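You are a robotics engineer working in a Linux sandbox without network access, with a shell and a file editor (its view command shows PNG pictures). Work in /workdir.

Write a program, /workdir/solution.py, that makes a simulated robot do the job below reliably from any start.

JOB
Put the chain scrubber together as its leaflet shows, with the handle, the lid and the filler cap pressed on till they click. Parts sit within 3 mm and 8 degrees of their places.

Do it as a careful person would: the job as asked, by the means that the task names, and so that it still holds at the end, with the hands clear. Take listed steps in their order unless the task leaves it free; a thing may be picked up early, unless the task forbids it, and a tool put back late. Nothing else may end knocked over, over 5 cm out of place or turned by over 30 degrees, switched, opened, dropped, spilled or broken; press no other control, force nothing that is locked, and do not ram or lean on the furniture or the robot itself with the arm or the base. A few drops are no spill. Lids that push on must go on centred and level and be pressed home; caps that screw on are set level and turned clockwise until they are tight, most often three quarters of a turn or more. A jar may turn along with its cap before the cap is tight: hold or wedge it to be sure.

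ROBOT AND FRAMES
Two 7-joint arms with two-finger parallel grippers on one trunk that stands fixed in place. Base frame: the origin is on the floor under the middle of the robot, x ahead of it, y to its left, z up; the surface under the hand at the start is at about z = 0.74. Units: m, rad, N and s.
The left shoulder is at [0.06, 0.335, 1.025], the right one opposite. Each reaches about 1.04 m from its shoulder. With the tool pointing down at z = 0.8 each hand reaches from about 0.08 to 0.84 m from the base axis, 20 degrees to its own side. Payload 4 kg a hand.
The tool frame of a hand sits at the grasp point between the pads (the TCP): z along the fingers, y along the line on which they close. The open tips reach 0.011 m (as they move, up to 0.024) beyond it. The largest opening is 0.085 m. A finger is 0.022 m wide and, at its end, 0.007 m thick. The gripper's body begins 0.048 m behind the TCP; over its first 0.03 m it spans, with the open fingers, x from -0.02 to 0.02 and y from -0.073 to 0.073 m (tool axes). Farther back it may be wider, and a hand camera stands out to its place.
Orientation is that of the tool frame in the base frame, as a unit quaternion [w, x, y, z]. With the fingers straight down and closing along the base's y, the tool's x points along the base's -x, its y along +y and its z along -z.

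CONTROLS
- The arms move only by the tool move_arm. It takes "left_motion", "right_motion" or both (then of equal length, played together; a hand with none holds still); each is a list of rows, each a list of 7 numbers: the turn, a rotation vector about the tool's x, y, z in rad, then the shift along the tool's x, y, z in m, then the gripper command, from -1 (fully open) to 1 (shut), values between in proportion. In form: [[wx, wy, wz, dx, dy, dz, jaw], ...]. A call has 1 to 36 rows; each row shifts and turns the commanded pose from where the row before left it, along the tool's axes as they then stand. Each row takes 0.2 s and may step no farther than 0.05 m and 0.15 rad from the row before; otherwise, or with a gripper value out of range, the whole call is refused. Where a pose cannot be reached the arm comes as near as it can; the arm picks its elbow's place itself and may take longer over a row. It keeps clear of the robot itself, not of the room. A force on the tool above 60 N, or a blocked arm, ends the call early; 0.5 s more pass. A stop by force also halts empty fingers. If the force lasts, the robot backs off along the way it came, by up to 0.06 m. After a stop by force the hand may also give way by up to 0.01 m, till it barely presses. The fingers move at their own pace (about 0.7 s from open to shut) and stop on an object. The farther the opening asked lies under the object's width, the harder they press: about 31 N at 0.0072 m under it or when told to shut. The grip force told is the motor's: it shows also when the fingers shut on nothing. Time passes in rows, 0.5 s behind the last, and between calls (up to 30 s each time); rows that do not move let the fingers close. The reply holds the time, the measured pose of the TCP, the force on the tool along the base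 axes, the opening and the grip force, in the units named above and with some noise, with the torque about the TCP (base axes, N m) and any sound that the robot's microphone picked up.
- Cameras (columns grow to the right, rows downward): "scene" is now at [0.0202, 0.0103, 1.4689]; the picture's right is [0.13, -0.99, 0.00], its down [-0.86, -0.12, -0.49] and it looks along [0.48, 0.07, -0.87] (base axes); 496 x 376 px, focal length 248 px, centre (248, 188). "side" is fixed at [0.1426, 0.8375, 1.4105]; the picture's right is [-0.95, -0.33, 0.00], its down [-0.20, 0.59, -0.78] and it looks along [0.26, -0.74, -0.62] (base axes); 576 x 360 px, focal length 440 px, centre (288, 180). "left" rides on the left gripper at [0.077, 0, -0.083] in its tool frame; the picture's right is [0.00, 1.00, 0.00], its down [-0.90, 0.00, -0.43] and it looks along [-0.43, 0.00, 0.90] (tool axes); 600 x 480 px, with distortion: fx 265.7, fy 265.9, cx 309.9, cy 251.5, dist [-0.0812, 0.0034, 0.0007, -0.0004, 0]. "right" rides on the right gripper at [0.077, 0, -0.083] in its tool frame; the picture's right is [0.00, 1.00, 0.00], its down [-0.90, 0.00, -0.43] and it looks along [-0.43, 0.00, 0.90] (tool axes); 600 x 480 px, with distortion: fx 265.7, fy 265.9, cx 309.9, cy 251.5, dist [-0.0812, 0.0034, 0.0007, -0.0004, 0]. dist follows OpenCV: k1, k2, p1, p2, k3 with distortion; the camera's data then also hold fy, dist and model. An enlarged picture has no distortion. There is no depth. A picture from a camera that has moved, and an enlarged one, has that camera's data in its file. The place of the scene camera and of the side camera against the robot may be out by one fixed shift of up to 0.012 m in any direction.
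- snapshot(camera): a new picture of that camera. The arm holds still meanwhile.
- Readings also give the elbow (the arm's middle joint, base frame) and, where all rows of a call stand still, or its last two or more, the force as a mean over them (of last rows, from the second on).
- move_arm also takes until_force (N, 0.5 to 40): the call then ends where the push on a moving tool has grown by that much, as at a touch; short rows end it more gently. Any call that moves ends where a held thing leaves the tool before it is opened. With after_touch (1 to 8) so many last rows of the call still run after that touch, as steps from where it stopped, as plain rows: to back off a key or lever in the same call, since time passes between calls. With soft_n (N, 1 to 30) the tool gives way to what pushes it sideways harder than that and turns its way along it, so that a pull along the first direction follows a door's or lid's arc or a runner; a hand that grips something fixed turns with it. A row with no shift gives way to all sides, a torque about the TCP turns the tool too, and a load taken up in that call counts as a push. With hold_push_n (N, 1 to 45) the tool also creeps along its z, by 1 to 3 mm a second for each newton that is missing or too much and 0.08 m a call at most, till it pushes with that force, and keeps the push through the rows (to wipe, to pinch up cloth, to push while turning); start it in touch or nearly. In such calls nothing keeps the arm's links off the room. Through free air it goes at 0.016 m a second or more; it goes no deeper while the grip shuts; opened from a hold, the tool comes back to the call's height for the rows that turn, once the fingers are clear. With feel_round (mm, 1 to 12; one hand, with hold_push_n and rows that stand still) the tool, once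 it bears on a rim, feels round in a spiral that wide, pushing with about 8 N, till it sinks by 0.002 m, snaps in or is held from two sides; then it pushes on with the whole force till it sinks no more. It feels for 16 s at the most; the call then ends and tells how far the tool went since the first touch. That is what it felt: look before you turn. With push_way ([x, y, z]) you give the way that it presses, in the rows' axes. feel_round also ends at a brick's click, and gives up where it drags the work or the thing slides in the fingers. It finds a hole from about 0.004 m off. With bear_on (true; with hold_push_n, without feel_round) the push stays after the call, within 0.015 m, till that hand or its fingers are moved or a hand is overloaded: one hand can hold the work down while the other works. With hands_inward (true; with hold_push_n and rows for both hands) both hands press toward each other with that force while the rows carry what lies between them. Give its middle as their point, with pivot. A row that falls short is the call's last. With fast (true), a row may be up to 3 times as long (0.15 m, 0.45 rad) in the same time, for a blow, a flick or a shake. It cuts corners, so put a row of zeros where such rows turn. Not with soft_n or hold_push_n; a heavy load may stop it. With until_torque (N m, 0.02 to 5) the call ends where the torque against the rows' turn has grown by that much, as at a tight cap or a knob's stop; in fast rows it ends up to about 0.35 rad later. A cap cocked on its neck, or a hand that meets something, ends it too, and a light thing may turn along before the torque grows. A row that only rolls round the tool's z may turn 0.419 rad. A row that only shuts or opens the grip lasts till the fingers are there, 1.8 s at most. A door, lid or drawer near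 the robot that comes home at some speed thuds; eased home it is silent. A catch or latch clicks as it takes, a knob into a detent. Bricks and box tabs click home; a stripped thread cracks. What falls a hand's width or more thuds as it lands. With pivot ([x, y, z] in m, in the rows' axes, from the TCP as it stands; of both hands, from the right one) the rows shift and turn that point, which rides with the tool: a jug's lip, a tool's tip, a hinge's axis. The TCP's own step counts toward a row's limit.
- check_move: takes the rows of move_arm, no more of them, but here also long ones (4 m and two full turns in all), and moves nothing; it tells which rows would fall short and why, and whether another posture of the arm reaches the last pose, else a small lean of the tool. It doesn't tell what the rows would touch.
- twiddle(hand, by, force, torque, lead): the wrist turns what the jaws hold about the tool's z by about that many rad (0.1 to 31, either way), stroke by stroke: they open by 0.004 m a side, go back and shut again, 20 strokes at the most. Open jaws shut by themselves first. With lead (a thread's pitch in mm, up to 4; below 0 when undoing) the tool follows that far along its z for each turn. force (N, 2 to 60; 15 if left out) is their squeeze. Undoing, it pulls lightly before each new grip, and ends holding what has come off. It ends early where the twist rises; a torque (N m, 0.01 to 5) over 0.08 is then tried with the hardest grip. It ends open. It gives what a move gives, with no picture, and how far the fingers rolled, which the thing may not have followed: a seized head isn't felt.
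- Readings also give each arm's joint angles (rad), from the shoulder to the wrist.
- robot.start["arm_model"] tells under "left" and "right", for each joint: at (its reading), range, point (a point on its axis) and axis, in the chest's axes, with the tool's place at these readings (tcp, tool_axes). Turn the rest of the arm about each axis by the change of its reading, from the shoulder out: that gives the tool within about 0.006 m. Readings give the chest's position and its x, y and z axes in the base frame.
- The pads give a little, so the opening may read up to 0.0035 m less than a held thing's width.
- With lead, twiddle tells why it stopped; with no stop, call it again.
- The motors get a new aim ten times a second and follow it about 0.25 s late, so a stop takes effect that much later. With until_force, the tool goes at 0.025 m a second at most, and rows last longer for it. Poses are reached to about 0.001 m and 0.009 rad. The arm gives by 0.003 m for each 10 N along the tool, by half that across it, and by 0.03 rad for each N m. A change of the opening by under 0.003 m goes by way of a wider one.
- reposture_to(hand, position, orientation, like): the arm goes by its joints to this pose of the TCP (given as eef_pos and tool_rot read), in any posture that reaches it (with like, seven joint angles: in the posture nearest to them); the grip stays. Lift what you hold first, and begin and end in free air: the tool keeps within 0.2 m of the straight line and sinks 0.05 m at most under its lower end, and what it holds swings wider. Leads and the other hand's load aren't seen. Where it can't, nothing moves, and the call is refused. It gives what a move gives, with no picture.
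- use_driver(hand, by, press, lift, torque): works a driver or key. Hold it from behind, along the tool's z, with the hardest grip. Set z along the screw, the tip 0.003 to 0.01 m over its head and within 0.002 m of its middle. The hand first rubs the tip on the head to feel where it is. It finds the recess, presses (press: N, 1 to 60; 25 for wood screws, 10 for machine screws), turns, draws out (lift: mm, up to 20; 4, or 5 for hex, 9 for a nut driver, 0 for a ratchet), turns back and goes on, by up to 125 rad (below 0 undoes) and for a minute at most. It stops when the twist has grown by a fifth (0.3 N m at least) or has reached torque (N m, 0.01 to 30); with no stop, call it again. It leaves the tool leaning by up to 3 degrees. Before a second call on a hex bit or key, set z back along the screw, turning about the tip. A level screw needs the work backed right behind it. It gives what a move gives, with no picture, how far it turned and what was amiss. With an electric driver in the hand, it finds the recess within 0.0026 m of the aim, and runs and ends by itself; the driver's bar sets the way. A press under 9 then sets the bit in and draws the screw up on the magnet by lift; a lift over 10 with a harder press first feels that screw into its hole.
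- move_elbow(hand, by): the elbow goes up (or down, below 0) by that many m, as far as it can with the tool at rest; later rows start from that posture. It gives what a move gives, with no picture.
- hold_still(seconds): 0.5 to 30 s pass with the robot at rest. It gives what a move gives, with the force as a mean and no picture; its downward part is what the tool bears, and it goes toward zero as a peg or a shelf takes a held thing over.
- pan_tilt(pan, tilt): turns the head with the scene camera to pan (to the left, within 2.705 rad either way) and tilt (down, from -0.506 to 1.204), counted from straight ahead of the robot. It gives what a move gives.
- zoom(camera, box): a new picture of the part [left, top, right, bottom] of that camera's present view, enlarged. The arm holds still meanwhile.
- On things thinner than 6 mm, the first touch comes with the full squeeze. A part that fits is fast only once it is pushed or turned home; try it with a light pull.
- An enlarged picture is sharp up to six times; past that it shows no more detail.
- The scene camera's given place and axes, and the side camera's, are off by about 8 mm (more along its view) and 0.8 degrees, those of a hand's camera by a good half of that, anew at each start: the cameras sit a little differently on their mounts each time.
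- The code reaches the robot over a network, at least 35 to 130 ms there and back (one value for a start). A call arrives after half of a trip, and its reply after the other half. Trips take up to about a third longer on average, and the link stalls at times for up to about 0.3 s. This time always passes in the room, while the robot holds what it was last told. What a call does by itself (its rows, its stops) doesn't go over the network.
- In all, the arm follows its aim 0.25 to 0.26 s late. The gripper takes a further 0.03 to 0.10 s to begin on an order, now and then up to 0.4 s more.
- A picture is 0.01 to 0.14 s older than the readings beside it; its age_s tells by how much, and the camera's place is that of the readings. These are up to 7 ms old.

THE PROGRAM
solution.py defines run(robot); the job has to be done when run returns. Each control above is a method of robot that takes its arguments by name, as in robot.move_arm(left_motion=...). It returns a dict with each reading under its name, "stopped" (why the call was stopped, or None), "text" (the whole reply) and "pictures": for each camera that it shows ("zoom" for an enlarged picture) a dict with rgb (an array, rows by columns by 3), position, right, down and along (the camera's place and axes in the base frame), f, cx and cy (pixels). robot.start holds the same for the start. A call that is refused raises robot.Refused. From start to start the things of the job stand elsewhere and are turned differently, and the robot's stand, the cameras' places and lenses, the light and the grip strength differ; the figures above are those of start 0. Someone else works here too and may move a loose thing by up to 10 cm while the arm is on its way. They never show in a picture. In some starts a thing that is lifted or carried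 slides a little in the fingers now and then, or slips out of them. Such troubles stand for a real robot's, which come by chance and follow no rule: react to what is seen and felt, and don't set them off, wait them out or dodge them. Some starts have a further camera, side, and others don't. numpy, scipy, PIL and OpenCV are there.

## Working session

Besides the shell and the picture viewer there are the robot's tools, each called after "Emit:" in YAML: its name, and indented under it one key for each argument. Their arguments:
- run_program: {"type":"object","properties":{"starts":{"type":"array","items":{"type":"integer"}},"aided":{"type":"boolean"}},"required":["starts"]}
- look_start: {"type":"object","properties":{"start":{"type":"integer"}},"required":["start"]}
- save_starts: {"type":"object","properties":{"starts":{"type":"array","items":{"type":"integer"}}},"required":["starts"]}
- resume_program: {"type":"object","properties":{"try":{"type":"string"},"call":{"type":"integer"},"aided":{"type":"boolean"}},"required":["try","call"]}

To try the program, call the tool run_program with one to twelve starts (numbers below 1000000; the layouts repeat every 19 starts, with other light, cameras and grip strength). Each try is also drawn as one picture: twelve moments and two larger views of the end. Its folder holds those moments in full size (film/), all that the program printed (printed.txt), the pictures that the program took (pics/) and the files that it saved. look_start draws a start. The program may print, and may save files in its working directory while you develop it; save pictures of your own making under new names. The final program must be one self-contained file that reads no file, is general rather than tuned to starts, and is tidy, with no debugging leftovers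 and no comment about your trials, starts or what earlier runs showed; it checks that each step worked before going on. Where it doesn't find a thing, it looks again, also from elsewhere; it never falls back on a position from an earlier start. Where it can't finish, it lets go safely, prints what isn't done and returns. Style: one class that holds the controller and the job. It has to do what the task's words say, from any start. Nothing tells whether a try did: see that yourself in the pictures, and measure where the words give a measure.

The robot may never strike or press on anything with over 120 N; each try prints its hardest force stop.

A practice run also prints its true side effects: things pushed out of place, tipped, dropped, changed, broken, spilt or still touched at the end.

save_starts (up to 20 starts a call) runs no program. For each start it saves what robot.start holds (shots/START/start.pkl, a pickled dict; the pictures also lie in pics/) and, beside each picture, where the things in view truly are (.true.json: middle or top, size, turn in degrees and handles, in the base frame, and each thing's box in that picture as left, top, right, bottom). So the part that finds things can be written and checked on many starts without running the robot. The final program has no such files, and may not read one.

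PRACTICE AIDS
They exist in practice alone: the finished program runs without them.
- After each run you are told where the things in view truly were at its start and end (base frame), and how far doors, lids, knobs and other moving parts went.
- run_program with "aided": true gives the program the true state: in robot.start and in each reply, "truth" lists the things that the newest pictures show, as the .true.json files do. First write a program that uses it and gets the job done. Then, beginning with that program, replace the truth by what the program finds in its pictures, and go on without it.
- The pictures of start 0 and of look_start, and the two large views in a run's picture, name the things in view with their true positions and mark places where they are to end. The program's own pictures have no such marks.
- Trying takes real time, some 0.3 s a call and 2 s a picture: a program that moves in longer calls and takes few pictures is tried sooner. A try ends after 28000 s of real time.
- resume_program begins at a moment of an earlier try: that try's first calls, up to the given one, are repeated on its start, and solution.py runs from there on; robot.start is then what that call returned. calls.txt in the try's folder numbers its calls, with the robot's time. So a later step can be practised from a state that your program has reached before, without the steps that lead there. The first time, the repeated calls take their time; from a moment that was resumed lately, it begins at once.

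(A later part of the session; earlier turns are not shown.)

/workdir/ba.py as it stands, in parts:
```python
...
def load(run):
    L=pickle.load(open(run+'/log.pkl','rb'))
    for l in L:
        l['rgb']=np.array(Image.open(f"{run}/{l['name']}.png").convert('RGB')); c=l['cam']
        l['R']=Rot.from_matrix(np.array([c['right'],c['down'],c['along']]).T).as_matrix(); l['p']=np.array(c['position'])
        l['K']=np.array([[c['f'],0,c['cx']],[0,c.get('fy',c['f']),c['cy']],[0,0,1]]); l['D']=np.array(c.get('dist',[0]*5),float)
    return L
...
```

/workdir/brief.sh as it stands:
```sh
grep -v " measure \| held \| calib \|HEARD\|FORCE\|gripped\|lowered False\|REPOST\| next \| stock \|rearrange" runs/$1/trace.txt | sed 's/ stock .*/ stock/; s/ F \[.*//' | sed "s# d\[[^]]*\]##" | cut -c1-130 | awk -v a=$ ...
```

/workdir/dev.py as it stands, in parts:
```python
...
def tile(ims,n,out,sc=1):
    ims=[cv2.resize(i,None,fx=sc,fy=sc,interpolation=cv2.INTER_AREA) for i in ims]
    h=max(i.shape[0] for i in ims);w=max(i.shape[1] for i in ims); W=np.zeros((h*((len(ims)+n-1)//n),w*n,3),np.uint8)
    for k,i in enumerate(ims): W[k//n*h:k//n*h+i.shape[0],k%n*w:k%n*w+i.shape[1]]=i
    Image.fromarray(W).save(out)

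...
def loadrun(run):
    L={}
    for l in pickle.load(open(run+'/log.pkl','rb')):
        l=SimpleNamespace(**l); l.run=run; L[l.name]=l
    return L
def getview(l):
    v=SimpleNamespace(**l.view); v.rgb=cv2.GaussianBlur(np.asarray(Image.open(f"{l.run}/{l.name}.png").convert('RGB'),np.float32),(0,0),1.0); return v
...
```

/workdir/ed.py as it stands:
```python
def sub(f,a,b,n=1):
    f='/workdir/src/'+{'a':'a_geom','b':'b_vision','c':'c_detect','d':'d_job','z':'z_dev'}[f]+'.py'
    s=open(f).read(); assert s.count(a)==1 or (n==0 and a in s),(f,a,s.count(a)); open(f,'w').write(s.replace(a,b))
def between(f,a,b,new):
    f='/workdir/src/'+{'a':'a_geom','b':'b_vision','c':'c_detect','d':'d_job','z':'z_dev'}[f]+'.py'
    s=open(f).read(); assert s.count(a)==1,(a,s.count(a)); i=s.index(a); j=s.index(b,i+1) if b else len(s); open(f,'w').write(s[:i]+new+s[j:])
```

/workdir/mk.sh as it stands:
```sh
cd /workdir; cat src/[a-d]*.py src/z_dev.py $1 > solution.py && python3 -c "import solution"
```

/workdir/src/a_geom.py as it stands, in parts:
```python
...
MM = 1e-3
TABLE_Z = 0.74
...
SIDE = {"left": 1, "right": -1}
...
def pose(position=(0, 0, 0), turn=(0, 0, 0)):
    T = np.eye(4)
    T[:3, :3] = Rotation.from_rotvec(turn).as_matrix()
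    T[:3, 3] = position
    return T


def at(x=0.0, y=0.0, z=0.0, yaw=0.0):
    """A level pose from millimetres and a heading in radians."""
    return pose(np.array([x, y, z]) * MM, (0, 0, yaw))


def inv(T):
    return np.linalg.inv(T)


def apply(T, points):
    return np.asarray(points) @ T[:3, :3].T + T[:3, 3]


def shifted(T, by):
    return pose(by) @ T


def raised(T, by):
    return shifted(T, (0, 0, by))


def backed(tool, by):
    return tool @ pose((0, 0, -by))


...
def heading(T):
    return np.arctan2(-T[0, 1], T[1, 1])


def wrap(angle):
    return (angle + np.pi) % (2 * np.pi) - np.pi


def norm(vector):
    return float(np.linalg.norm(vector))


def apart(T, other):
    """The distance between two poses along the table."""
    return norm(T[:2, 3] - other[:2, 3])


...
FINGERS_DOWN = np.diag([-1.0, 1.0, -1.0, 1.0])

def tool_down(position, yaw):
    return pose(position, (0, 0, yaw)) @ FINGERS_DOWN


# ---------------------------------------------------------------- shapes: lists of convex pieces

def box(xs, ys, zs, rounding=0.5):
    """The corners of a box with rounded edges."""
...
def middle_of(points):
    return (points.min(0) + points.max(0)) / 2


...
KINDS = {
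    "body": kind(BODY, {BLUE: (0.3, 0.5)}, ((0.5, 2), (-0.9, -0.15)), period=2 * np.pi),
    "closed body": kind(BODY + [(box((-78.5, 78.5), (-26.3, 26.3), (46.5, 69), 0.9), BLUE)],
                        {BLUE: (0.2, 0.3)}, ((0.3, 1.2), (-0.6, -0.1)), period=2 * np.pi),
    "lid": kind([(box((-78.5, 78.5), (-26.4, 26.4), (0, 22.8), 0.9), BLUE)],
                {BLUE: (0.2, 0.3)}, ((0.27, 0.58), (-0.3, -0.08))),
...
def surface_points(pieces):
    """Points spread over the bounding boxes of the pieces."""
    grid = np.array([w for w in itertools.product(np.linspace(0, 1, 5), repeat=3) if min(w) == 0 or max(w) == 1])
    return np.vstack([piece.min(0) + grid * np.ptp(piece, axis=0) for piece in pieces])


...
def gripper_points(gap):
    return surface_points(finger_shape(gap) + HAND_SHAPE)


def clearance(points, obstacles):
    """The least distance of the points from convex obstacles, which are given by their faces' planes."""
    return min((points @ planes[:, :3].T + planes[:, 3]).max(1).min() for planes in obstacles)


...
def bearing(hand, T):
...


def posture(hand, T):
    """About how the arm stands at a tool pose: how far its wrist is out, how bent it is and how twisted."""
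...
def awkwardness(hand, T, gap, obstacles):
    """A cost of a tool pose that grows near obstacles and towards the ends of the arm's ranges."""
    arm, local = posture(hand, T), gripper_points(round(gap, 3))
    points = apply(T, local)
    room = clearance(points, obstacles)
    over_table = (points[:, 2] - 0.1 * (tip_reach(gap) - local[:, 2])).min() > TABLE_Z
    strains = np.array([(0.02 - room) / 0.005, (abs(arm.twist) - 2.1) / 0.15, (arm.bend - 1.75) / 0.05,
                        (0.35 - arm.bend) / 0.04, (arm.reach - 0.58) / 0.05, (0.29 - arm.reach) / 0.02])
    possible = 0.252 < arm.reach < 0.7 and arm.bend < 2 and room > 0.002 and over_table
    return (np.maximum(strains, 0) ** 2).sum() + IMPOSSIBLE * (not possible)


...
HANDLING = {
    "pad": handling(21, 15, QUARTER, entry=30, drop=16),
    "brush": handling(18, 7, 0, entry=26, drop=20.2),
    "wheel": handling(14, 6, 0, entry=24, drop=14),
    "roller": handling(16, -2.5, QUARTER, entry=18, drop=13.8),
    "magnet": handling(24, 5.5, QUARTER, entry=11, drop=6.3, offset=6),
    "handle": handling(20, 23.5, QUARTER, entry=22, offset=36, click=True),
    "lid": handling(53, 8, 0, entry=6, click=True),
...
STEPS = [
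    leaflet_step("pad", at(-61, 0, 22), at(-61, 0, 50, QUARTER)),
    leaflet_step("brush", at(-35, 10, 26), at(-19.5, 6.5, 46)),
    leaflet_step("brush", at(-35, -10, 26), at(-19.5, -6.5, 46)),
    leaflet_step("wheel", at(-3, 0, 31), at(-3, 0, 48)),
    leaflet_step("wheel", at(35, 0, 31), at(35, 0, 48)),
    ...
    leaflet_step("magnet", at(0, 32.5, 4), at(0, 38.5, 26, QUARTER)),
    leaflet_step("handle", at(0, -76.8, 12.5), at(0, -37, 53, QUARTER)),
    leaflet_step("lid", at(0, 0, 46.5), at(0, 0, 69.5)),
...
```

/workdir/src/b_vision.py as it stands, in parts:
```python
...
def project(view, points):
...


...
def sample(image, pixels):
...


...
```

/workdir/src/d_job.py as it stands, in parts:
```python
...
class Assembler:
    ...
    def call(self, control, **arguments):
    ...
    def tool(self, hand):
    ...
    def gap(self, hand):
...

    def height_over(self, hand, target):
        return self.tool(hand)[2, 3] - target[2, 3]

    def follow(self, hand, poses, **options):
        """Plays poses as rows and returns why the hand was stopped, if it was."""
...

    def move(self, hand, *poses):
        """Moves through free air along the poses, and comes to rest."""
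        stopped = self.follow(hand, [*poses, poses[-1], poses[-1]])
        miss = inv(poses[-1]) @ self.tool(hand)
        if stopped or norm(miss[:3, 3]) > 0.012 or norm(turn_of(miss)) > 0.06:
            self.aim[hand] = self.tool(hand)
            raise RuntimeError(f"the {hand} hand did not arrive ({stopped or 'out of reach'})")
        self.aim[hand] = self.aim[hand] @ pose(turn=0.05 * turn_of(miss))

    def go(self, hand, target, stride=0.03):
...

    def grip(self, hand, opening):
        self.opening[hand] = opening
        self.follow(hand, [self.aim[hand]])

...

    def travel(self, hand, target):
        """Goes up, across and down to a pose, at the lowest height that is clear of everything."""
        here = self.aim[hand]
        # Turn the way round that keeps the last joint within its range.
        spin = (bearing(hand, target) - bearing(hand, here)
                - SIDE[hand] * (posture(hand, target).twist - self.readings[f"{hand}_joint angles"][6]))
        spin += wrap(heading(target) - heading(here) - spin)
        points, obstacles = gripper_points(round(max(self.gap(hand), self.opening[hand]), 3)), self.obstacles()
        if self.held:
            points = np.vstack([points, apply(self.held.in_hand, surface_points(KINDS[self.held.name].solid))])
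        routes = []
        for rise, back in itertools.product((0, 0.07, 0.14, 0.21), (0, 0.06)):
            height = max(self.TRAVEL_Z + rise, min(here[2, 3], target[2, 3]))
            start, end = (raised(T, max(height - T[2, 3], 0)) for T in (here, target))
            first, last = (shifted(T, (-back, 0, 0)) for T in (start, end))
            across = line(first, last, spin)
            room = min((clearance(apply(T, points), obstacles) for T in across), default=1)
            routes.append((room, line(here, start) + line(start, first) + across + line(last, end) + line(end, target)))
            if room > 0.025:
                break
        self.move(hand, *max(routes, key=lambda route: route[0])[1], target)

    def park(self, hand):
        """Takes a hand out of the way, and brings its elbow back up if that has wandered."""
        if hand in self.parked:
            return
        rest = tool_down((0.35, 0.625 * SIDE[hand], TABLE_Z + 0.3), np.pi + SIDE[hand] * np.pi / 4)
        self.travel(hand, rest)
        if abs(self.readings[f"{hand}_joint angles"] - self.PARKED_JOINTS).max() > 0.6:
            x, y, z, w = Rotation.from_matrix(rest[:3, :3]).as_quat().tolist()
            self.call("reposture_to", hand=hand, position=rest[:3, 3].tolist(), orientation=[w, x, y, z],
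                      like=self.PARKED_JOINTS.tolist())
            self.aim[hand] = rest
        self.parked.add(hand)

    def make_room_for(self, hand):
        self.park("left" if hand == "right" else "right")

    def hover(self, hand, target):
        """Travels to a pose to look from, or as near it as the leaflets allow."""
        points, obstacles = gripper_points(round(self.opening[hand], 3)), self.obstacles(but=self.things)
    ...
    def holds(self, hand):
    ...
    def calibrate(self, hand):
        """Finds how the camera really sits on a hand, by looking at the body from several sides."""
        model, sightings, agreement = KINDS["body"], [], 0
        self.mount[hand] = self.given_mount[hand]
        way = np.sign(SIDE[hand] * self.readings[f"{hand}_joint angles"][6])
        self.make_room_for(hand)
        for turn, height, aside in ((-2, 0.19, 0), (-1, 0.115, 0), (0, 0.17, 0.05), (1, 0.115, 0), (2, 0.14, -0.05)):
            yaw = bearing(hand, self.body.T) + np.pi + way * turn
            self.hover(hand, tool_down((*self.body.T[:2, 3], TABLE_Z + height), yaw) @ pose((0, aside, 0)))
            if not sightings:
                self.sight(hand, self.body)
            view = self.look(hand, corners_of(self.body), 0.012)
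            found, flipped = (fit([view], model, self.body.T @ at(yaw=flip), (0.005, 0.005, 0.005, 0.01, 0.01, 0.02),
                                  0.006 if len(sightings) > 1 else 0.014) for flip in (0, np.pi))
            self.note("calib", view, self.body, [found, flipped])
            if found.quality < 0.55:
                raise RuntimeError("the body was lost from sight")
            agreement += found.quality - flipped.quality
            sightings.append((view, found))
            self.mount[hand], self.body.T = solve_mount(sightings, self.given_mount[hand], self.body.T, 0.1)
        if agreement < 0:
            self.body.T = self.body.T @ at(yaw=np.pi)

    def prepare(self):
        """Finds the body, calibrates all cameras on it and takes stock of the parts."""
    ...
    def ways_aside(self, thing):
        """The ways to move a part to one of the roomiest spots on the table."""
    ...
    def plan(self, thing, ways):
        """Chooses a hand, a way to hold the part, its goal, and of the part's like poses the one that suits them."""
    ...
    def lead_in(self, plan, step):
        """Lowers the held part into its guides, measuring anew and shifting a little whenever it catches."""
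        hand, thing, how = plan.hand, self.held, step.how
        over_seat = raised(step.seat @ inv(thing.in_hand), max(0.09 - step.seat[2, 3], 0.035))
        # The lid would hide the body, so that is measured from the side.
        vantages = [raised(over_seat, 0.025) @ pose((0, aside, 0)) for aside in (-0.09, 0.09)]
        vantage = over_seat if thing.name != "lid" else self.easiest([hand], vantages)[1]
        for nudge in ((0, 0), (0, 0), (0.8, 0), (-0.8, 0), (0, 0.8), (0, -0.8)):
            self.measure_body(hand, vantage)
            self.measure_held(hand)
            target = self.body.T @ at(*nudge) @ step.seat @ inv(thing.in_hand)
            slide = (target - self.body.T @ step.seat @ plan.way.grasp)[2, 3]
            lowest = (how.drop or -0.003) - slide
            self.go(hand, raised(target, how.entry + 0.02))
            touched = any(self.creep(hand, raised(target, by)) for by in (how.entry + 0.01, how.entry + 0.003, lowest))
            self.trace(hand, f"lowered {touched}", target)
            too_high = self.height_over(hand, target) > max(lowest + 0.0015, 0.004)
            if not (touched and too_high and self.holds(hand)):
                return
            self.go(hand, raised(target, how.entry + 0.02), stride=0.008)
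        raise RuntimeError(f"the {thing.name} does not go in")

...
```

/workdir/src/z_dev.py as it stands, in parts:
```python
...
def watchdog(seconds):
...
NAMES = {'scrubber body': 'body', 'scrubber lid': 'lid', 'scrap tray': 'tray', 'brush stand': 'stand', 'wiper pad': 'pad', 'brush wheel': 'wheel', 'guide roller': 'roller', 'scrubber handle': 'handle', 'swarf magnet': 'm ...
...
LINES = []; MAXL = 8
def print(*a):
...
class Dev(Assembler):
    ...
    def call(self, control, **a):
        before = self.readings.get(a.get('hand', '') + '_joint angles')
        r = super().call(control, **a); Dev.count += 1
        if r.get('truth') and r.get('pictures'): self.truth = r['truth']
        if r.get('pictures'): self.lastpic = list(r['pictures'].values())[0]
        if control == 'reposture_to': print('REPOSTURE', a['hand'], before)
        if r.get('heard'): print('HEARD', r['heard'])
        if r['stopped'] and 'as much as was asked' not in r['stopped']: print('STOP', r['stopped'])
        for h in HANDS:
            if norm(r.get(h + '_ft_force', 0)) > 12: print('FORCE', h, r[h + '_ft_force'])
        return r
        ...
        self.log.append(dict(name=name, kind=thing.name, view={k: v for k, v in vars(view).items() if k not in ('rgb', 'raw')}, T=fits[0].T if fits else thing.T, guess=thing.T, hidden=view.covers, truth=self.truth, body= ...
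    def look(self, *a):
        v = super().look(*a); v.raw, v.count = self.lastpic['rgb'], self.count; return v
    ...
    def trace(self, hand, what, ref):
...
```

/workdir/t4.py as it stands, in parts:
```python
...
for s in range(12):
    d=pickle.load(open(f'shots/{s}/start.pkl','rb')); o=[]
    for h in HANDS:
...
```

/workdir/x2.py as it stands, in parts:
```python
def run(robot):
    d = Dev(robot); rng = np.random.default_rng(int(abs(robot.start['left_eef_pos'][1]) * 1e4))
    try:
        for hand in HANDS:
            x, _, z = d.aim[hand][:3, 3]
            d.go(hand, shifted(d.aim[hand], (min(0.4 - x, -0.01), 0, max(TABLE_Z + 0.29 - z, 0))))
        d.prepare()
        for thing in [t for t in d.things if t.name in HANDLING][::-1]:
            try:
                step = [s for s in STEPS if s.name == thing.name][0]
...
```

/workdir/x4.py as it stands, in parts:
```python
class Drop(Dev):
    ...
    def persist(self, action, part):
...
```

View /workdir/v/a.png

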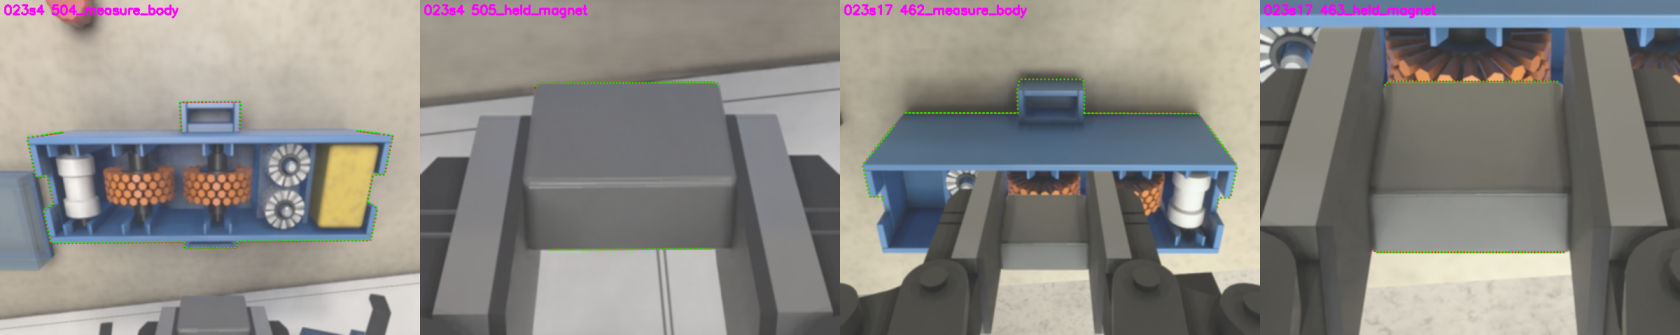

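```bash
cd /workdir && cat > t13.py <<'E'
import glob,re,sys,collections
for pat in sys.argv[1:]:
    R=collections.defaultdict(list)
    for f in sorted(glob.glob(f'runs/{pat}_*/trace.txt')):
        for l in open(f):
            m=re.search(r' held (\w+)',l)
            if m: p=m[1]
            m=re.search(r'lowered (\w+) d \[(.*?)\]',l)
            if m: R[p].append((m[1]=='True',float(m[2].split()[2])))
    print(pat,*[f"{p} {len(r)}: {[z for t,z in r if t and z>2.5]};" for p,r in R.items()])
E
python3 t13.py 017 018 021 023; grep -h -A8 "held magnet" runs/017_start[034567]/trace.txt | grep -v "held\|measure\|plan\|sight\|--" | cut -c1-70 | head -12
```

```text
017
018
021 pad 8: [30.0, 30.1]; brush 16: [25.9, 19.5, 26.5, 26.5, 23.0]; wheel 14: [23.9, 23.9]; roller 6: []; magnet 10: [12.1, 12.6, 12.2]; handle 6: []; lid 6: []; cap 6: [];
023 pad 2: []; brush 5: [22.6]; wheel 4: []; roller 2: []; magnet 16: [12.3, 12.5, 12.4, 12.3, 12.0, 12.1, 12.1, 12.4, 12.3, 12.4, 11.7, 12.3, 12.0, 12.5]; lid 4: [5.5, 5.0]; cap 2: []; handle 1: [];
215   lowered d [-0.2 -0.4 12. ] F [-0.9, 0.7, 1.4] gap 0.024 q2,3,7 [
223   lowered d [-0.1 -0.1 -0.1] F [0.1, -0.3, 0.8] gap 0.024 q2,3,7 [
228 seated magnet q0.35 d[-0.2 -0.2 -0.6] | [ 0.  -0.1 -0.6] -0.0 tilt
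233 ends handle q0.67 d[-0.2  0.3  0. ] q0.55 d[ 0.4 -0.6  0. ] | [0.3
204   lowered d [-0.1 -0.7  0.6] F [0.7, 0.2, 0.9] gap 0.0241 q2,3,7 [
209 seated magnet q0.41 d[ 0.6 -0.2 -0.5] | [-23.4 -31.    9.5] -1.4 t
211 REPOSTURE left [-0.223, 0.312, 0.775, 1.59, -0.222, 1.332, 0.241]
215 ends handle q0.70 d[-0.4  0.3  0. ] q0.60 d[ 0.7 -0.9  0. ] | [-0.
202   lowered d [ 0.4 -0.1 12.6] F [-0.1, 0.2, 0.2] gap 0.0239 q2,3,7 
210   lowered d [-0.2 -1.1 13.5] F [0.1, 0.3, -0.4] gap 0.0239 q2,3,7 
218   lowered d [-0.2  0.7 12. ] F [-0.2, 0.4, 0.4] gap 0.0239 q2,3,7 
226   lowered d [-0.3  0.1 12. ] F [-0.7, 0.0, -0.4] gap 0.0239 q2,3,7
3:6 magnet into side pocket; 7 handle into opposite socket (click); 8 lid (click; hole near the middle); 9 filler cap into lid hole (click)
```

```bash
cd /workdir && cat > t14.py <<'E'
exec(open('/workdir/t6.py').read())
import re
R=defaultdict(list); C=defaultdict(list)
for run in sorted(r for p in sys.argv[1].split(',') for r in glob.glob(f'runs/{p}_*')):
    L=loadrun(run); S={}
    for l in L.values():
        b=[t for t in l.truth if t['name']=='scrubber body']
        if not b: continue
        B=pose(b[0]['centre'],(0,0,np.radians(b[0]['yaw'])))@at(0,-2.2,-26)
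        for k,s in enumerate(STEPS):
            c=apply(s.seat,middle_of(np.vstack(KINDS[s.name].solid)))
            for t in l.truth:
                d=(apply(inv(B),t['centre'])-c)/MM
                if NAMES.get(t['name'])==s.name and norm(d)<4: S[k]=d
    for k,d in S.items(): R[k].append(d)
    n=0
    for line in open(run+'/trace.txt'):
        w=line.split()
        if w[1]=='gripped': n=0
        if w[1]=='held': l=[l for k,l in L.items() if k.startswith(w[0].zfill(3))][0]
        m=re.search(r'lowered (\w+ )?d \[(.*?)\]',line)
        if m:
            d=np.array(m[2].split(),float); nud=((0, 0), (0, 0), (0.8, 0), (-0.8, 0), (0, 0.8), (0, -0.8))[n]; n+=1
            C[l.kind].append((d[2]>HANDLING[l.kind].entry/MM-2,*((d@l.body[:3,:3])[:2]+nud).round(1)))
for k,r in sorted(R.items()): r=np.array(r); print(STEPS[k].name,len(r),r.mean(0).round(2),r.min(0)[:2].round(1),r.max(0)[:2].round(1))
for k in sys.argv[2:]:
    print(k,'caught',*[f'{x},{y}' for c,x,y in C[k] if c]); print('   in',*[f'{x},{y}' for c,x,y in C[k] if not c][:24])
E
python3 t14.py 018,021,023 magnet pad; python3 - <<'E'
exec(open('/workdir/t6.py').read())
ims=[]
for r,n in (('023_start4','504'),('023_start17','462'),('021_start12','246')):
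    l=[l for k,l in loadrun('runs/'+r).items() if k.startswith(n)][0]; v=getview(l); v.rgb=np.asarray(Image.open(f"{l.run}/{l.name}.png").convert('RGB'),np.float32)
    X,Y=np.meshgrid(np.arange(-20,20,0.08),np.arange(20,45,0.08)); P=apply(l.T,np.dstack([X,Y,0*X+16.5])*MM)
    im=sample(v.rgb,project(v,P)); im=(255*(im/255)**0.7).astype(np.uint8)
    for x in (-12,12):
        for y in (27.5,37.5): cv2.drawMarker(im,(int((x+20)/.08),int((y-20)/.08)),(255,0,0),0,12)
    ims.append(im)
tile(ims,3,'v/a.png')
E
```

```text
pad 14 [ 0.33 -0.45  0.  ] [-0.3 -1.7] [1.1 0.6]
brush 15 [-0.18 -0.38  0.  ] [-1.1 -1.5] [0.7 0.4]
brush 14 [ 0.07 -0.28  0.  ] [-0.6 -1.1] [0.8 0.9]
wheel 14 [-0.24 -0.36  0.  ] [-1.1 -0.9] [0.6 0.5]
wheel 14 [-0.35 -0.22  0.  ] [-0.9 -0.9] [0.6 0.5]
roller 13 [-0.06 -0.18  0.  ] [-0.8 -0.8] [0.9 0.5]
magnet 12 [-0.32 -0.3  -0.  ] [-1.4 -1.2] [0.6 0.8]
handle 11 [0.03 0.46 0.  ] [-0.8 -0.3] [0.5 1. ]
lid 12 [-0.25 -0.33  0.1 ] [-0.8 -1. ] [0.2 0.2]
cap 12 [-0.24 -0.33  0.67] [-0.8 -1. ] [0.2 0.2]
magnet caught 0.2,-1.0 0.5,0.6 0.4,-0.0 1.0,-0.6 0.4,0.6 -1.0,-0.2 -0.4,0.0 -0.5,0.2 -0.6,1.0 -0.2,0.4 0.8,-0.5 -0.9,1.2 -0.1,1.9 -0.7,-0.8 -0.6,0.1 0.4,0.3 0.2,0.6 1.0,0.2 -0.6,-0.3 0.8,2.0 0.7,-1.1 0.1,0.9
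   in -0.8,0.7 0.2,0.7 -0.0,0.1 -0.6,0.3 0.8,-0.4 -0.6,-0.6 0.2,0.3 0.4,0.3 0.1,0.1 0.6,0.8 -0.1,0.4 0.2,0.2 0.8,-0.4
pad caught -0.4,-0.1 -0.6,-0.0 -0.9,-0.9
   in -0.2,-0.0 0.1,-0.0 0.7,1.3 0.1,-0.3 0.3,-0.2 -0.4,-0.5 0.1,0.2 -0.4,-0.4 -0.2,-0.9 0.1,-0.4 0.3,0.3 0.2,0.1 -0.0,0.3 -0.5,-0.0
```

View /workdir/v/a.png

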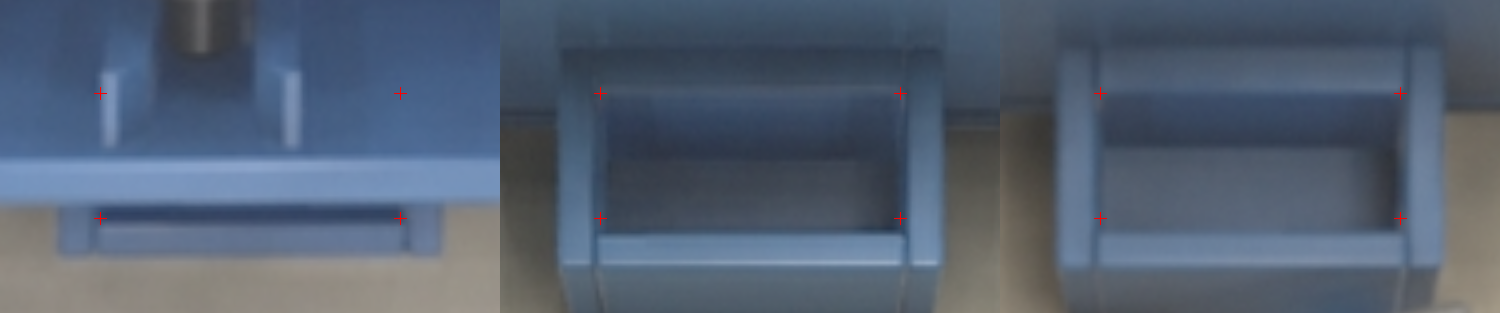

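```bash
cd /workdir && python3 - <<'E'
exec(open('ed.py').read())
sub('a','at(0, -76.8, 12.5)','at(0, -76.1, 12.5)')
sub('a','entry=22, offset=36','entry=22, offset=35.5')
sub('a','''def tool_down(position, yaw):
    return pose(position, (0, 0, yaw)) @ FINGERS_DOWN
''','''def tool_down(position, yaw):
    return pose(position, (0, 0, yaw)) @ FINGERS_DOWN


def upright(tool):
    return tool_down(tool[:3, 3], heading(tool))
''')
sub('a','''    strains = np.array([(0.02 - room) / 0.005, (abs(arm.twist) - 2.1) / 0.15,''','''    twist = max(abs(arm.twist), abs(posture(hand, upright(T)).twist))
    strains = np.array([(0.02 - room) / 0.005, (twist - 2.1) / 0.15,''')
between('d','    def travel','    def make_room_for','''    def travel(self, hand, target):
        """Goes up, across with the tool upright, and down to a pose, at the lowest height that is clear."""
        here = self.aim[hand]
        # Turn the way round that keeps the last joint within its range.
        spin = (bearing(hand, upright(target)) - bearing(hand, upright(here))
                - SIDE[hand] * (posture(hand, upright(target)).twist - self.joints(hand)[6]))
        spin += wrap(heading(target) - heading(here) - spin)
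        points, obstacles = gripper_points(round(max(self.gap(hand), self.opening[hand]), 3)), self.obstacles()
        if self.held:
            points = np.vstack([points, apply(self.held.in_hand, surface_points(KINDS[self.held.name].solid))])
        routes = []
        for rise, back in itertools.product((0, 0.07, 0.14, 0.21), (0, 0.06)):
            height = max(self.TRAVEL_Z + rise, min(here[2, 3], target[2, 3]))
            start, end = (raised(T, max(height - T[2, 3], 0)) for T in (here, target))
            first, last = (shifted(upright(T), (-back, 0, 0)) for T in (start, end))
            nearby = abs(start - end).max() < 0.07 and abs(spin) < 1
            across = line(start, end) if nearby else line(start, first) + line(first, last, spin) + line(last, end)
            room = min((clearance(apply(T, points), obstacles) for T in across), default=1)
            routes.append((room, line(here, start) + across + line(end, target)))
            if room > 0.02:
                break
        self.move(hand, *max(routes, key=lambda route: route[0])[1], target)

    def park(self, hand):
        """Takes a hand out of the way, and brings its arm back into the usual posture if it has left that."""
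        if hand in self.parked:
            return
        rest = tool_down((0.35, 0.625 * SIDE[hand], TABLE_Z + 0.3), np.pi + SIDE[hand] * np.pi / 4)
        try:
            self.travel(hand, rest)
        except RuntimeError:
            self.follow(hand, line(self.aim[hand], shifted(self.aim[hand], (rest - self.aim[hand])[:3, 3] * (1, 0, 1))))
        if abs(self.joints(hand) - self.PARKED_JOINTS).max() > 0.6 or apart(self.tool(hand), rest) > 0.012:
            x, y, z, w = Rotation.from_matrix(rest[:3, :3]).as_quat().tolist()
            self.call("reposture_to", hand=hand, position=rest[:3, 3].tolist(), orientation=[w, x, y, z],
                      like=self.PARKED_JOINTS.tolist())
            self.aim[hand] = rest
        self.parked.add(hand)

''')
sub('d','''    def height_over''','''    def joints(self, hand):
        return np.array(self.readings[f"{hand}_joint angles"])

    def height_over''')
sub('d','''SIDE[hand] * self.readings[f"{hand}_joint angles"][6])
''','''SIDE[hand] * self.joints(hand)[6]) or 1
''')
sub('d','''    def grip(self''','''    def feel_in(self, hand):
        """Bears down lightly and circles until the held part sinks into its opening."""
        down = -self.tool(hand)[2, :3]
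        self.follow(hand, [self.aim[hand]] * 3, hold_push_n=6, feel_round=2, push_way=down.tolist())
        self.aim[hand] = self.tool(hand)

    def grip(self''')
sub('d','''            too_high = self.height_over(hand, target) > max(lowest + 0.0015, 0.004)
            if not (touched and too_high and self.holds(hand)):
                return
''','''            caught = max(lowest + 0.0015, 0.004)
            if touched and self.holds(hand) and self.height_over(hand, target) > caught:
                self.feel_in(hand)
                self.trace(hand, "felt", target)
            if not (touched and self.holds(hand) and self.height_over(hand, target) > caught):
                if self.height_over(hand, target) < lowest - 0.002:
                    self.go(hand, raised(self.aim[hand], lowest - self.height_over(hand, target)), stride=0.004)
                return
''')
sub('z','''        if r.get('heard'):''','''        if 'feel_round' in a: print('FEEL', r['text'].split('time_s')[0][:300].replace('\\n', ' '), r['text'][-200:].replace('\\n', ' ') if Dev.count < 70 else '')
        self.text = r['text']
        if r.get('heard'):''')
sub('z','''    def look(self, *a):''','''    def move(self, hand, *poses):
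        q = self.joints(hand)
        try: super().move(hand, *poses)
        except RuntimeError:
            p = posture(hand, poses[-1])
            print('SHORT', q.round(1), '->', self.joints(hand).round(1), poses[-1][:3, 3].round(2), poses[-1][:3, 2].round(1), f'{p.reach:.2f} {p.bend:.2f} {p.twist:.2f}', self.text.split('time_s')[0][:260].replace('\\n', ' ')); raise
    def look(self, *a):''')
import pickle
B=[round(pickle.load(open(f'shots/{s}/start.pkl','rb'))['left_eef_pos'][1],3) for s in (14,15,1,6,7)]; print(B)
open('x5.py','w').write('''

class Off(Dev):
    def measure_held(self, hand):
        super().measure_held(hand); t = self.held; t.n = getattr(t, 'n', 0) + 1
        if t.n == 2:
            a = np.random.rand() * 6.28; r = {'wheel': 3, 'roller': 0, 'brush': 1.8}.get(t.name, 1.4); self.body.T = self.body.T @ at(r * np.cos(a), r * np.sin(a))
def run(robot):
    watchdog(1500); d = Off(robot)
    try:
        if min(abs(robot.start['left_eef_pos'][1] - b) for b in %r) > 0.0015: d.run()
        else:
            d.prepare(); rng = np.random.default_rng()
            for k in range(22):
                t = SimpleNamespace(name=rng.choice(['brush on its side', 'cap on its side']), seat=None, T=pose(d.open_spots[rng.integers(len(d.open_spots))] + (0, rng.uniform(-.15, .15), 0), (0, 0, rng.uniform(0, 6.3))))
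                keep, d.things = d.things, []; p = d.plan(t, list(d.ways_aside(t))); d.things = keep
                try:
                    d.make_room_for(p.hand); d.hover(p.hand, raised(backed(p.T @ p.way.grasp, 0.09), 0.04)); d.go(p.hand, raised(p.T @ p.way.grasp, 0.08)); d.travel(p.hand, raised(p.goal @ inv(p.way.frame) @ p.way.grasp, 0.08))
                except RuntimeError as e: print('Trouble', e); d.persist(d.let_go, None)
    except Exception: builtins.print(traceback.format_exc()[-900:])
    pickle.dump(d.log, open('log.pkl', 'wb')); builtins.print(LINES[-1])
''' % B[:2])
E
sh mk.sh x5.py
```

```text
[0.273, 0.428, 0.373, 0.553, 0.381]
```

Emit:
run_program:
  starts: [1,6,14,15]
  aided: true

```text
start 1: the program ran to its end; ended at 568 s after 348 calls; force stops 0; side effects: none; picture: runs/024_start1/film.png
truly, at the start (base frame, m): scrubber body middle [0.402, -0.041, 0.766], turned 7.0 degrees; brush wheel middle [0.493, 0.279, 0.765], turned -89.0 degrees; brush wheel middle [0.495, 0.211, 0.765], turned -89.0 degrees; guide roller middle [0.496, 0.153, 0.765], turned -89.0 degrees; side brush middle [0.35, 0.298, 0.75], turned 120.0 degrees; side brush middle [0.369, 0.155, 0.75], turned -141.0 degrees; wiper pad middle [0.438, 0.404, 0.754], turned -147.0 degrees; swarf magnet middle [0.408, 0.132, 0.751], turned -92.0 degrees; scrubber handle middle [0.423, -0.224, 0.76], turned -108.0 degrees; scrubber lid middle [0.59, -0.211, 0.751], turned 160.0 degrees; filler cap middle [0.436, 0.255, 0.748], turned 99.0 degrees; brush stand middle [0.494, 0.219, 0.754], turned -89.0 degrees; scrap tray middle [0.433, 0.515, 0.754], turned -90.0 degrees; leaflet middle [0.642, 0.088, 0.873], turned -88.0 degrees; new gear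 middle [0.483, 0.605, 0.746], turned -90.0 degrees; leaflet middle [0.644, 0.72, 0.873], turned -90.0 degrees
truly, at the end (base frame, m): scrubber body middle [0.394, -0.031, 0.766], turned 6.0 degrees; brush wheel middle [0.391, -0.035, 0.771], turned -174.0 degrees; brush wheel middle [0.428, -0.031, 0.771], turned -174.0 degrees; guide roller middle [0.455, -0.028, 0.778], turned -175.0 degrees; side brush middle [0.36, -0.048, 0.776], turned 78.0 degrees; side brush middle [0.358, -0.028, 0.776], turned -175.0 degrees; wiper pad middle [0.335, -0.041, 0.776], turned -174.0 degrees; swarf magnet middle [0.39, -0.002, 0.755], turned -174.0 degrees; scrubber handle middle [0.401, -0.11, 0.773], turned 5.0 degrees; scrubber lid middle [0.394, -0.034, 0.798], turned -174.0 degrees; filler cap middle [0.394, -0.034, 0.812], turned 75.0 degrees; new gear middle [0.483, 0.605, 0.746], turned -90.0 degrees; scrap tray middle [0.433, 0.515, 0.754], turned -90.0 degrees; leaflet middle [0.644, 0.72, 0.873], turned -90.0 degrees
348 The chain scrubber is assembled.

start 6: the program ran to its end; ended at 560 s after 340 calls; force stops 0; side effects: none; picture: runs/024_start6/film.png
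truly, at the start (base frame, m): scrubber body middle [0.36, 0.131, 0.766], turned -92.0 degrees; brush wheel middle [0.37, 0.372, 0.765], turned -83.0 degrees; brush wheel middle [0.378, 0.304, 0.765], turned -83.0 degrees; guide roller middle [0.385, 0.247, 0.765], turned -83.0 degrees; side brush middle [0.443, 0.436, 0.75], turned 132.0 degrees; side brush middle [0.352, -0.015, 0.75], turned 118.0 degrees; wiper pad middle [0.295, 0.334, 0.754], turned -115.0 degrees; swarf magnet middle [0.303, 0.417, 0.751], turned -87.0 degrees; scrubber handle middle [0.258, -0.126, 0.76], turned 125.0 degrees; scrubber lid middle [0.416, -0.138, 0.751], turned -6.0 degrees; filler cap middle [0.31, 0.002, 0.748], turned 85.0 degrees; leaflet middle [0.544, 0.15, 0.873], turned -90.0 degrees; brush stand middle [0.377, 0.313, 0.754], turned -83.0 degrees; scrap tray middle [0.333, 0.615, 0.754], turned -90.0 degrees; new gear middle [0.383, 0.705, 0.746], turned -90.0 degrees; leaflet middle [0.543, 0.82, 0.873], turned -90.0 degrees
truly, at the end (base frame, m): scrubber body middle [0.359, 0.134, 0.766], turned -86.0 degrees; brush wheel middle [0.359, 0.099, 0.771], turned -85.0 degrees; brush wheel middle [0.356, 0.137, 0.771], turned -86.0 degrees; guide roller middle [0.361, 0.072, 0.778], turned -86.0 degrees; side brush middle [0.344, 0.168, 0.776], turned 60.0 degrees; side brush middle [0.364, 0.169, 0.776], turned 142.0 degrees; wiper pad middle [0.353, 0.193, 0.776], turned -85.0 degrees; swarf magnet middle [0.389, 0.137, 0.755], turned -86.0 degrees; scrubber handle middle [0.28, 0.128, 0.773], turned -85.0 degrees; scrubber lid middle [0.356, 0.134, 0.798], turned -86.0 degrees; filler cap middle [0.356, 0.134, 0.812], turned 89.0 degrees; scrap tray middle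 [0.333, 0.615, 0.754], turned -90.0 degrees; new gear middle [0.383, 0.705, 0.746], turned -90.0 degrees; leaflet middle [0.543, 0.82, 0.873], turned -90.0 degrees; brush stand middle [0.378, 0.312, 0.754], turned -83.0 degrees
340 The chain scrubber is assembled.

start 14: the program ran to its end; ended at 556 s after 190 calls; force stops 0; side effects: none; picture: runs/024_start14/film.png
truly, at the start (base frame, m): scrubber body middle [0.395, 0.005, 0.766], turned -18.0 degrees; brush wheel middle [0.413, 0.274, 0.765], turned -113.0 degrees; brush wheel middle [0.386, 0.212, 0.765], turned -113.0 degrees; guide roller middle [0.363, 0.158, 0.765], turned -113.0 degrees; side brush middle [0.383, -0.121, 0.75], turned -72.0 degrees; side brush middle [0.544, 0.326, 0.75], turned 160.0 degrees; wiper pad middle [0.43, 0.371, 0.754], turned -176.0 degrees; swarf magnet middle [0.498, 0.354, 0.751], turned -101.0 degrees; scrubber handle middle [0.366, -0.297, 0.76], turned 113.0 degrees; scrubber lid middle [0.388, -0.197, 0.751], turned 162.0 degrees; filler cap middle [0.359, 0.09, 0.748], turned 93.0 degrees; brush stand middle [0.389, 0.219, 0.754], turned -113.0 degrees; leaflet middle [0.594, 0.05, 0.873], turned -90.0 degrees; scrap tray middle [0.383, 0.515, 0.754], turned -90.0 degrees; new gear middle [0.433, 0.605, 0.746], turned -90.0 degrees
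truly, at the end (base frame, m): scrubber body middle [0.395, 0.005, 0.766], turned -18.0 degrees; brush wheel middle [0.413, 0.274, 0.765], turned -113.0 degrees; brush wheel middle [0.386, 0.212, 0.765], turned -113.0 degrees; guide roller middle [0.363, 0.158, 0.765], turned -113.0 degrees; side brush middle [0.383, -0.121, 0.75], turned -72.0 degrees; side brush middle [0.544, 0.326, 0.75], turned 160.0 degrees; wiper pad middle [0.43, 0.371, 0.754], turned -176.0 degrees; swarf magnet middle [0.498, 0.354, 0.751], turned -101.0 degrees; scrubber handle middle [0.366, -0.297, 0.76], turned 113.0 degrees; scrubber lid middle [0.388, -0.197, 0.751], turned 162.0 degrees; filler cap middle [0.359, 0.09, 0.748], turned 93.0 degrees; new gear middle [0.433, 0.605, 0.746], turned -90.0 degrees; scrap tray middle [0.383, 0.515, 0.754], turned -90.0 degrees; leaflet middle [0.593, 0.72, 0.873], turned -90.0 degrees
187 Trouble the right hand did not arrive (out of reach)

start 15: the program ran to its end; ended at 505 s after 168 calls; force stops 0; side effects: none; picture: runs/024_start15/film.png
truly, at the start (base frame, m): scrubber body middle [0.36, 0.103, 0.766], turned 65.0 degrees; brush wheel middle [0.442, 0.376, 0.765], turned -87.0 degrees; brush wheel middle [0.446, 0.308, 0.765], turned -87.0 degrees; guide roller middle [0.449, 0.25, 0.765], turned -87.0 degrees; side brush middle [0.337, 0.314, 0.75], turned 44.0 degrees; side brush middle [0.343, 0.477, 0.75], turned -22.0 degrees; wiper pad middle [0.374, 0.371, 0.754], turned -61.0 degrees; swarf magnet middle [0.389, 0.424, 0.751], turned 4.0 degrees; scrubber handle middle [0.306, -0.137, 0.76], turned -177.0 degrees; scrubber lid middle [0.443, -0.097, 0.751], turned -76.0 degrees;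 filler cap middle [0.351, -0.04, 0.748], turned -68.0 degrees; brush stand middle [0.445, 0.316, 0.754], turned -87.0 degrees; scrap tray middle [0.383, 0.565, 0.754], turned -90.0 degrees; leaflet middle [0.6, 0.055, 0.873], turned -90.0 degrees; new gear middle [0.433, 0.655, 0.746], turned -90.0 degrees; leaflet middle [0.594, 0.77, 0.873], turned -90.0 degrees
truly, at the end (base frame, m): scrubber body middle [0.36, 0.103, 0.766], turned 65.0 degrees; brush wheel middle [0.442, 0.376, 0.765], turned -87.0 degrees; brush wheel middle [0.446, 0.308, 0.765], turned -87.0 degrees; guide roller middle [0.449, 0.25, 0.765], turned -87.0 degrees; side brush middle [0.337, 0.314, 0.75], turned 44.0 degrees; side brush middle [0.343, 0.477, 0.75], turned -22.0 degrees; wiper pad middle [0.374, 0.371, 0.754], turned -61.0 degrees; swarf magnet middle [0.389, 0.424, 0.751], turned 4.0 degrees; scrubber handle middle [0.306, -0.137, 0.76], turned -177.0 degrees; scrubber lid middle [0.443, -0.097, 0.751], turned -76.0 degrees; filler cap middle [0.351, -0.04, 0.748], turned -68.0 degrees; scrap tray middle [0.383, 0.565, 0.754], turned -90.0 degrees; brush stand middle [0.445, 0.316, 0.754], turned -87.0 degrees; new gear middle [0.433, 0.655, 0.746], turned -90.0 degrees; leaflet middle [0.594, 0.77, 0.873], turned -90.0 degrees
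168 Trouble: the left hand did not arrive (stopped in row 4 (left hand): the arm was blocked (hand on something outside); the commanded pose is now the measured one).
```

```bash
cd /workdir; for s in 1 6; do grep "FEEL\|felt\|lowered\|pressed\|Trouble\|SHORT\|STOP" runs/024_start$s/trace.txt | sed 's/ q3,6,7.* t / t /; s/  */ /g; s/\(pressed.*\) F .*/\1/; s/\(lowered.*\) F .* t/\1 t/' | cut -c1-230; done | head -70; grep -h "SHORT" runs/024_start1[45]/trace.txt | cut -c1-420 | head -8; grep -c SHORT runs/024_start1[45]/trace.txt
```

```text
65 lowered True d [ 0.1 0.4 29.7] t 109.5
66 FEEL 0.0, 0.0], [0.0, 1.0, 0.0], [0.0, 0.0, 1.0]] head pan, tilt: [0.248, 1.049] stopped in row 3 (left hand): it sank and bears again, or is held from two sides; the commanded pose is now the measured one
66 STOP stopped in row 3 (left hand): it sank and bears again, or is held from two sides; the commanded pose is now the measured one
66 felt d [ 1.3 0.5 14.5] F [-0.3, -0.2, 1.3] gap 0.0206 t 114.0
74 pressed pad False d [ 0.8 0.2 -0.4]
93 lowered False d [ 0.3 0.3 20.7] t 152.4
101 pressed brush False d [ 1. 0.8 -0.4]
120 lowered True d [ 0.6 -0.2 26.5] t 191.4
121 FEEL 
121 STOP stopped in row 3 (left hand): it sank and bears again, or is held from two sides; the commanded pose is now the measured one
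121 felt d [-1.2 2.4 19.2] F [1.5, -1.1, 0.1] gap 0.0185 t 196.8
129 pressed brush False d [-0.3 -0.1 -0.5]
148 lowered True d [-0.4 0. 24.8] t 233.4
149 FEEL 
149 felt d [-3.9 -2.5 21. ] F [1.3, 0.1, 4.5] gap 0.014 t 250.6
157 lowered False d [-0.6 1.1 12.3] t 260.7
165 pressed wheel False d [-1.6 0.7 -0.6]
184 lowered True d [-0.1 0.4 24.2] t 297.1
185 FEEL 
185 STOP stopped in row 3 (left hand): it sank and bears again, or is held from two sides; the commanded pose is now the measured one
185 felt d [-0.8 0.8 7. ] F [0.0, 0.4, 0.5] gap 0.0137 t 308.2
194 pressed wheel False d [ 0.6 0.8 -0.8]
213 lowered False d [ 0.1 0.1 12.6] t 346.0
221 pressed roller False d [ 0.5 0. -0.5]
240 lowered True d [-0.1 -0.2 11.9] t 383.8
241 FEEL 
241 STOP stopped in row 3 (left hand): it sank and bears again, or is held from two sides; the commanded pose is now the measured one
241 felt d [-1.7 3.8 6.8] F [-0.2, 0.9, 0.5] gap 0.0242 t 388.9
253 pressed magnet False d [ 0.8 -1.1 -0.4]
279 lowered True d [-1. 0.3 0. ] t 464.4
287 pressed handle True d [-0.1 0.2 -0.2]
306 lowered True d [-0.2 0. 0.7] t 502.6
315 pressed lid True d [-0.4 -0.2 -0.7]
335 lowered False d [0.4 0.2 4.5] t 546.8
344 pressed cap True d [-0.1 0.2 -0.7]
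65 lowered True d [ 0.9 -0.3 30.3] t 106.7
66 FEEL 0.0, 0.0], [0.0, 1.0, 0.0], [0.0, 0.0, 1.0]] head pan, tilt: [0.248, 1.052] stopped in row 3 (left hand): it sank and bears again, or is held from two sides; the commanded pose is now the measured one
66 STOP stopped in row 3 (left hand): it sank and bears again, or is held from two sides; the commanded pose is now the measured one
66 felt d [-1. -1.2 15.1] F [0.7, -1.1, 0.6] gap 0.0209 t 112.0
74 pressed pad False d [-0.1 0.1 -0.4]
93 lowered True d [ 0.9 0. 26.4] t 148.8
94 FEEL 
94 STOP stopped in row 3 (left hand): it sank and bears again, or is held from two sides; the commanded pose is now the measured one
94 felt d [-3.8 2.4 19.2] F [-0.7, -1.0, -0.3] gap 0.0181 t 157.2
102 pressed brush False d [ 0.2 0. -0.6]
121 lowered True d [ 0.3 -0.3 23.3] t 196.7
122 FEEL 
122 felt d [ 1.6 -0.8 18.9] F [-0.5, 2.6, 5.2] gap 0.018 t 213.8
130 pressed brush False d [ 0.1 -0.6 -0.5]
149 lowered True d [ 0.3 -0.1 24.1] t 252.8
150 FEEL 
150 STOP stopped in row 3 (left hand): it sank and bears again, or is held from two sides; the commanded pose is now the measured one
150 felt d [-0.4 -2.4 7.7] F [-0.2, 0.7, 0.0] gap 0.014 t 260.3
159 pressed wheel False d [-0.8 -0.6 -0.5]
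178 lowered False d [-0.2 0.5 14.2] t 295.9
186 pressed wheel False d [-0.7 0.1 -0.7]
205 lowered False d [ 0.3 0.8 13.5] t 332.5
213 pressed roller False d [-0.4 0.1 -0.7]
232 lowered True d [ 0.3 0.3 12.2] t 372.9
233 FEEL 
233 STOP stopped in row 3 (left hand): it sank and bears again, or is held from two sides; the commanded pose is now the measured one
233 felt d [ 0.5 -0.4 7.1] F [0.2, -0.5, 0.4] gap 0.024 t 376.8
241 pressed magnet False d [ 1. -0.2 -0.5]
266 lowered True d [ 0.5 -0.5 21.1] t 438.4
267 FEEL 
267 STOP stopped in row 3 (left hand): it sank and bears again, or is held from two sides; the commanded pose is now the measured one
267 felt d [-2.4 -0.9 -0.8] F [-0.1, -0.4, 0.6] gap 0.0198 t 444.7
275 pressed handle True d [-1. -0.3 -0.3]
294 lowered True d [ 0.2 -0.2 5.1] t 481.3
295 FEEL 
63 SHORT [-0.8  0.3  0.   1.6 -0.   1.3  0. ] -> [ 1.4  1.  -0.   1.1  0.9  1.5 -2.2] [0.37 0.18 0.86] [ 0.7 -0.4 -0.6] 0.63 1.43 -2.23 
65 SHORT [ 1.4  1.  -0.   1.1  0.9  1.5 -2.2] -> [ 1.4  1.  -0.   1.1  0.9  1.5 -2.2] [0.35 0.19 0.91] [ 0.7 -0.4 -0.6] 0.64 1.51 -2.16 
67 SHORT [ 1.4  1.  -0.   1.1  0.9  1.5 -2.2] -> [ 1.4  1.  -0.   1.1  0.9  1.5 -2.2] [0.35 0.19 0.91] [ 0.7 -0.4 -0.6] 0.64 1.51 -2.16 
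69 SHORT [ 1.4  1.  -0.   1.1  0.9  1.5 -2.2] -> [ 1.4  1.  -0.   1.1  0.9  1.5 -2.2] [0.35 0.19 0.91] [ 0.7 -0.4 -0.6] 0.64 1.51 -2.16 
71 SHORT [ 1.4  1.  -0.   1.1  0.9  1.5 -2.2] -> [ 1.4  1.  -0.   1.1  0.9  1.5 -2.2] [0.35 0.19 0.91] [ 0.7 -0.4 -0.6] 0.64 1.51 -2.16 
73 SHORT [ 1.4  1.  -0.   1.1  0.9  1.5 -2.2] -> [ 1.4  1.  -0.   1.1  0.9  1.5 -2.2] [0.35 0.19 0.91] [ 0.7 -0.4 -0.6] 0.64 1.51 -2.16 
84 SHORT [ 0.1  0.9 -0.6  1.5  0.4  1.4 -0.4] -> [ 1.4  0.9 -0.   1.3  0.8  1.4 -2.3] [0.34 0.13 0.84] [ 0.8 -0.4 -0.5] 0.61 1.50 -2.42 
86 SHORT [ 1.4  0.9 -0.   1.3  0.8  1.4 -2.3] -> [ 1.4  0.9 -0.   1.3  0.8  1.4 -2.3] [0.32 0.15 0.91] [ 0.7 -0.4 -0.6] 0.61 1.52 -2.28 
runs/024_start14/trace.txt:34
runs/024_start15/trace.txt:26
```

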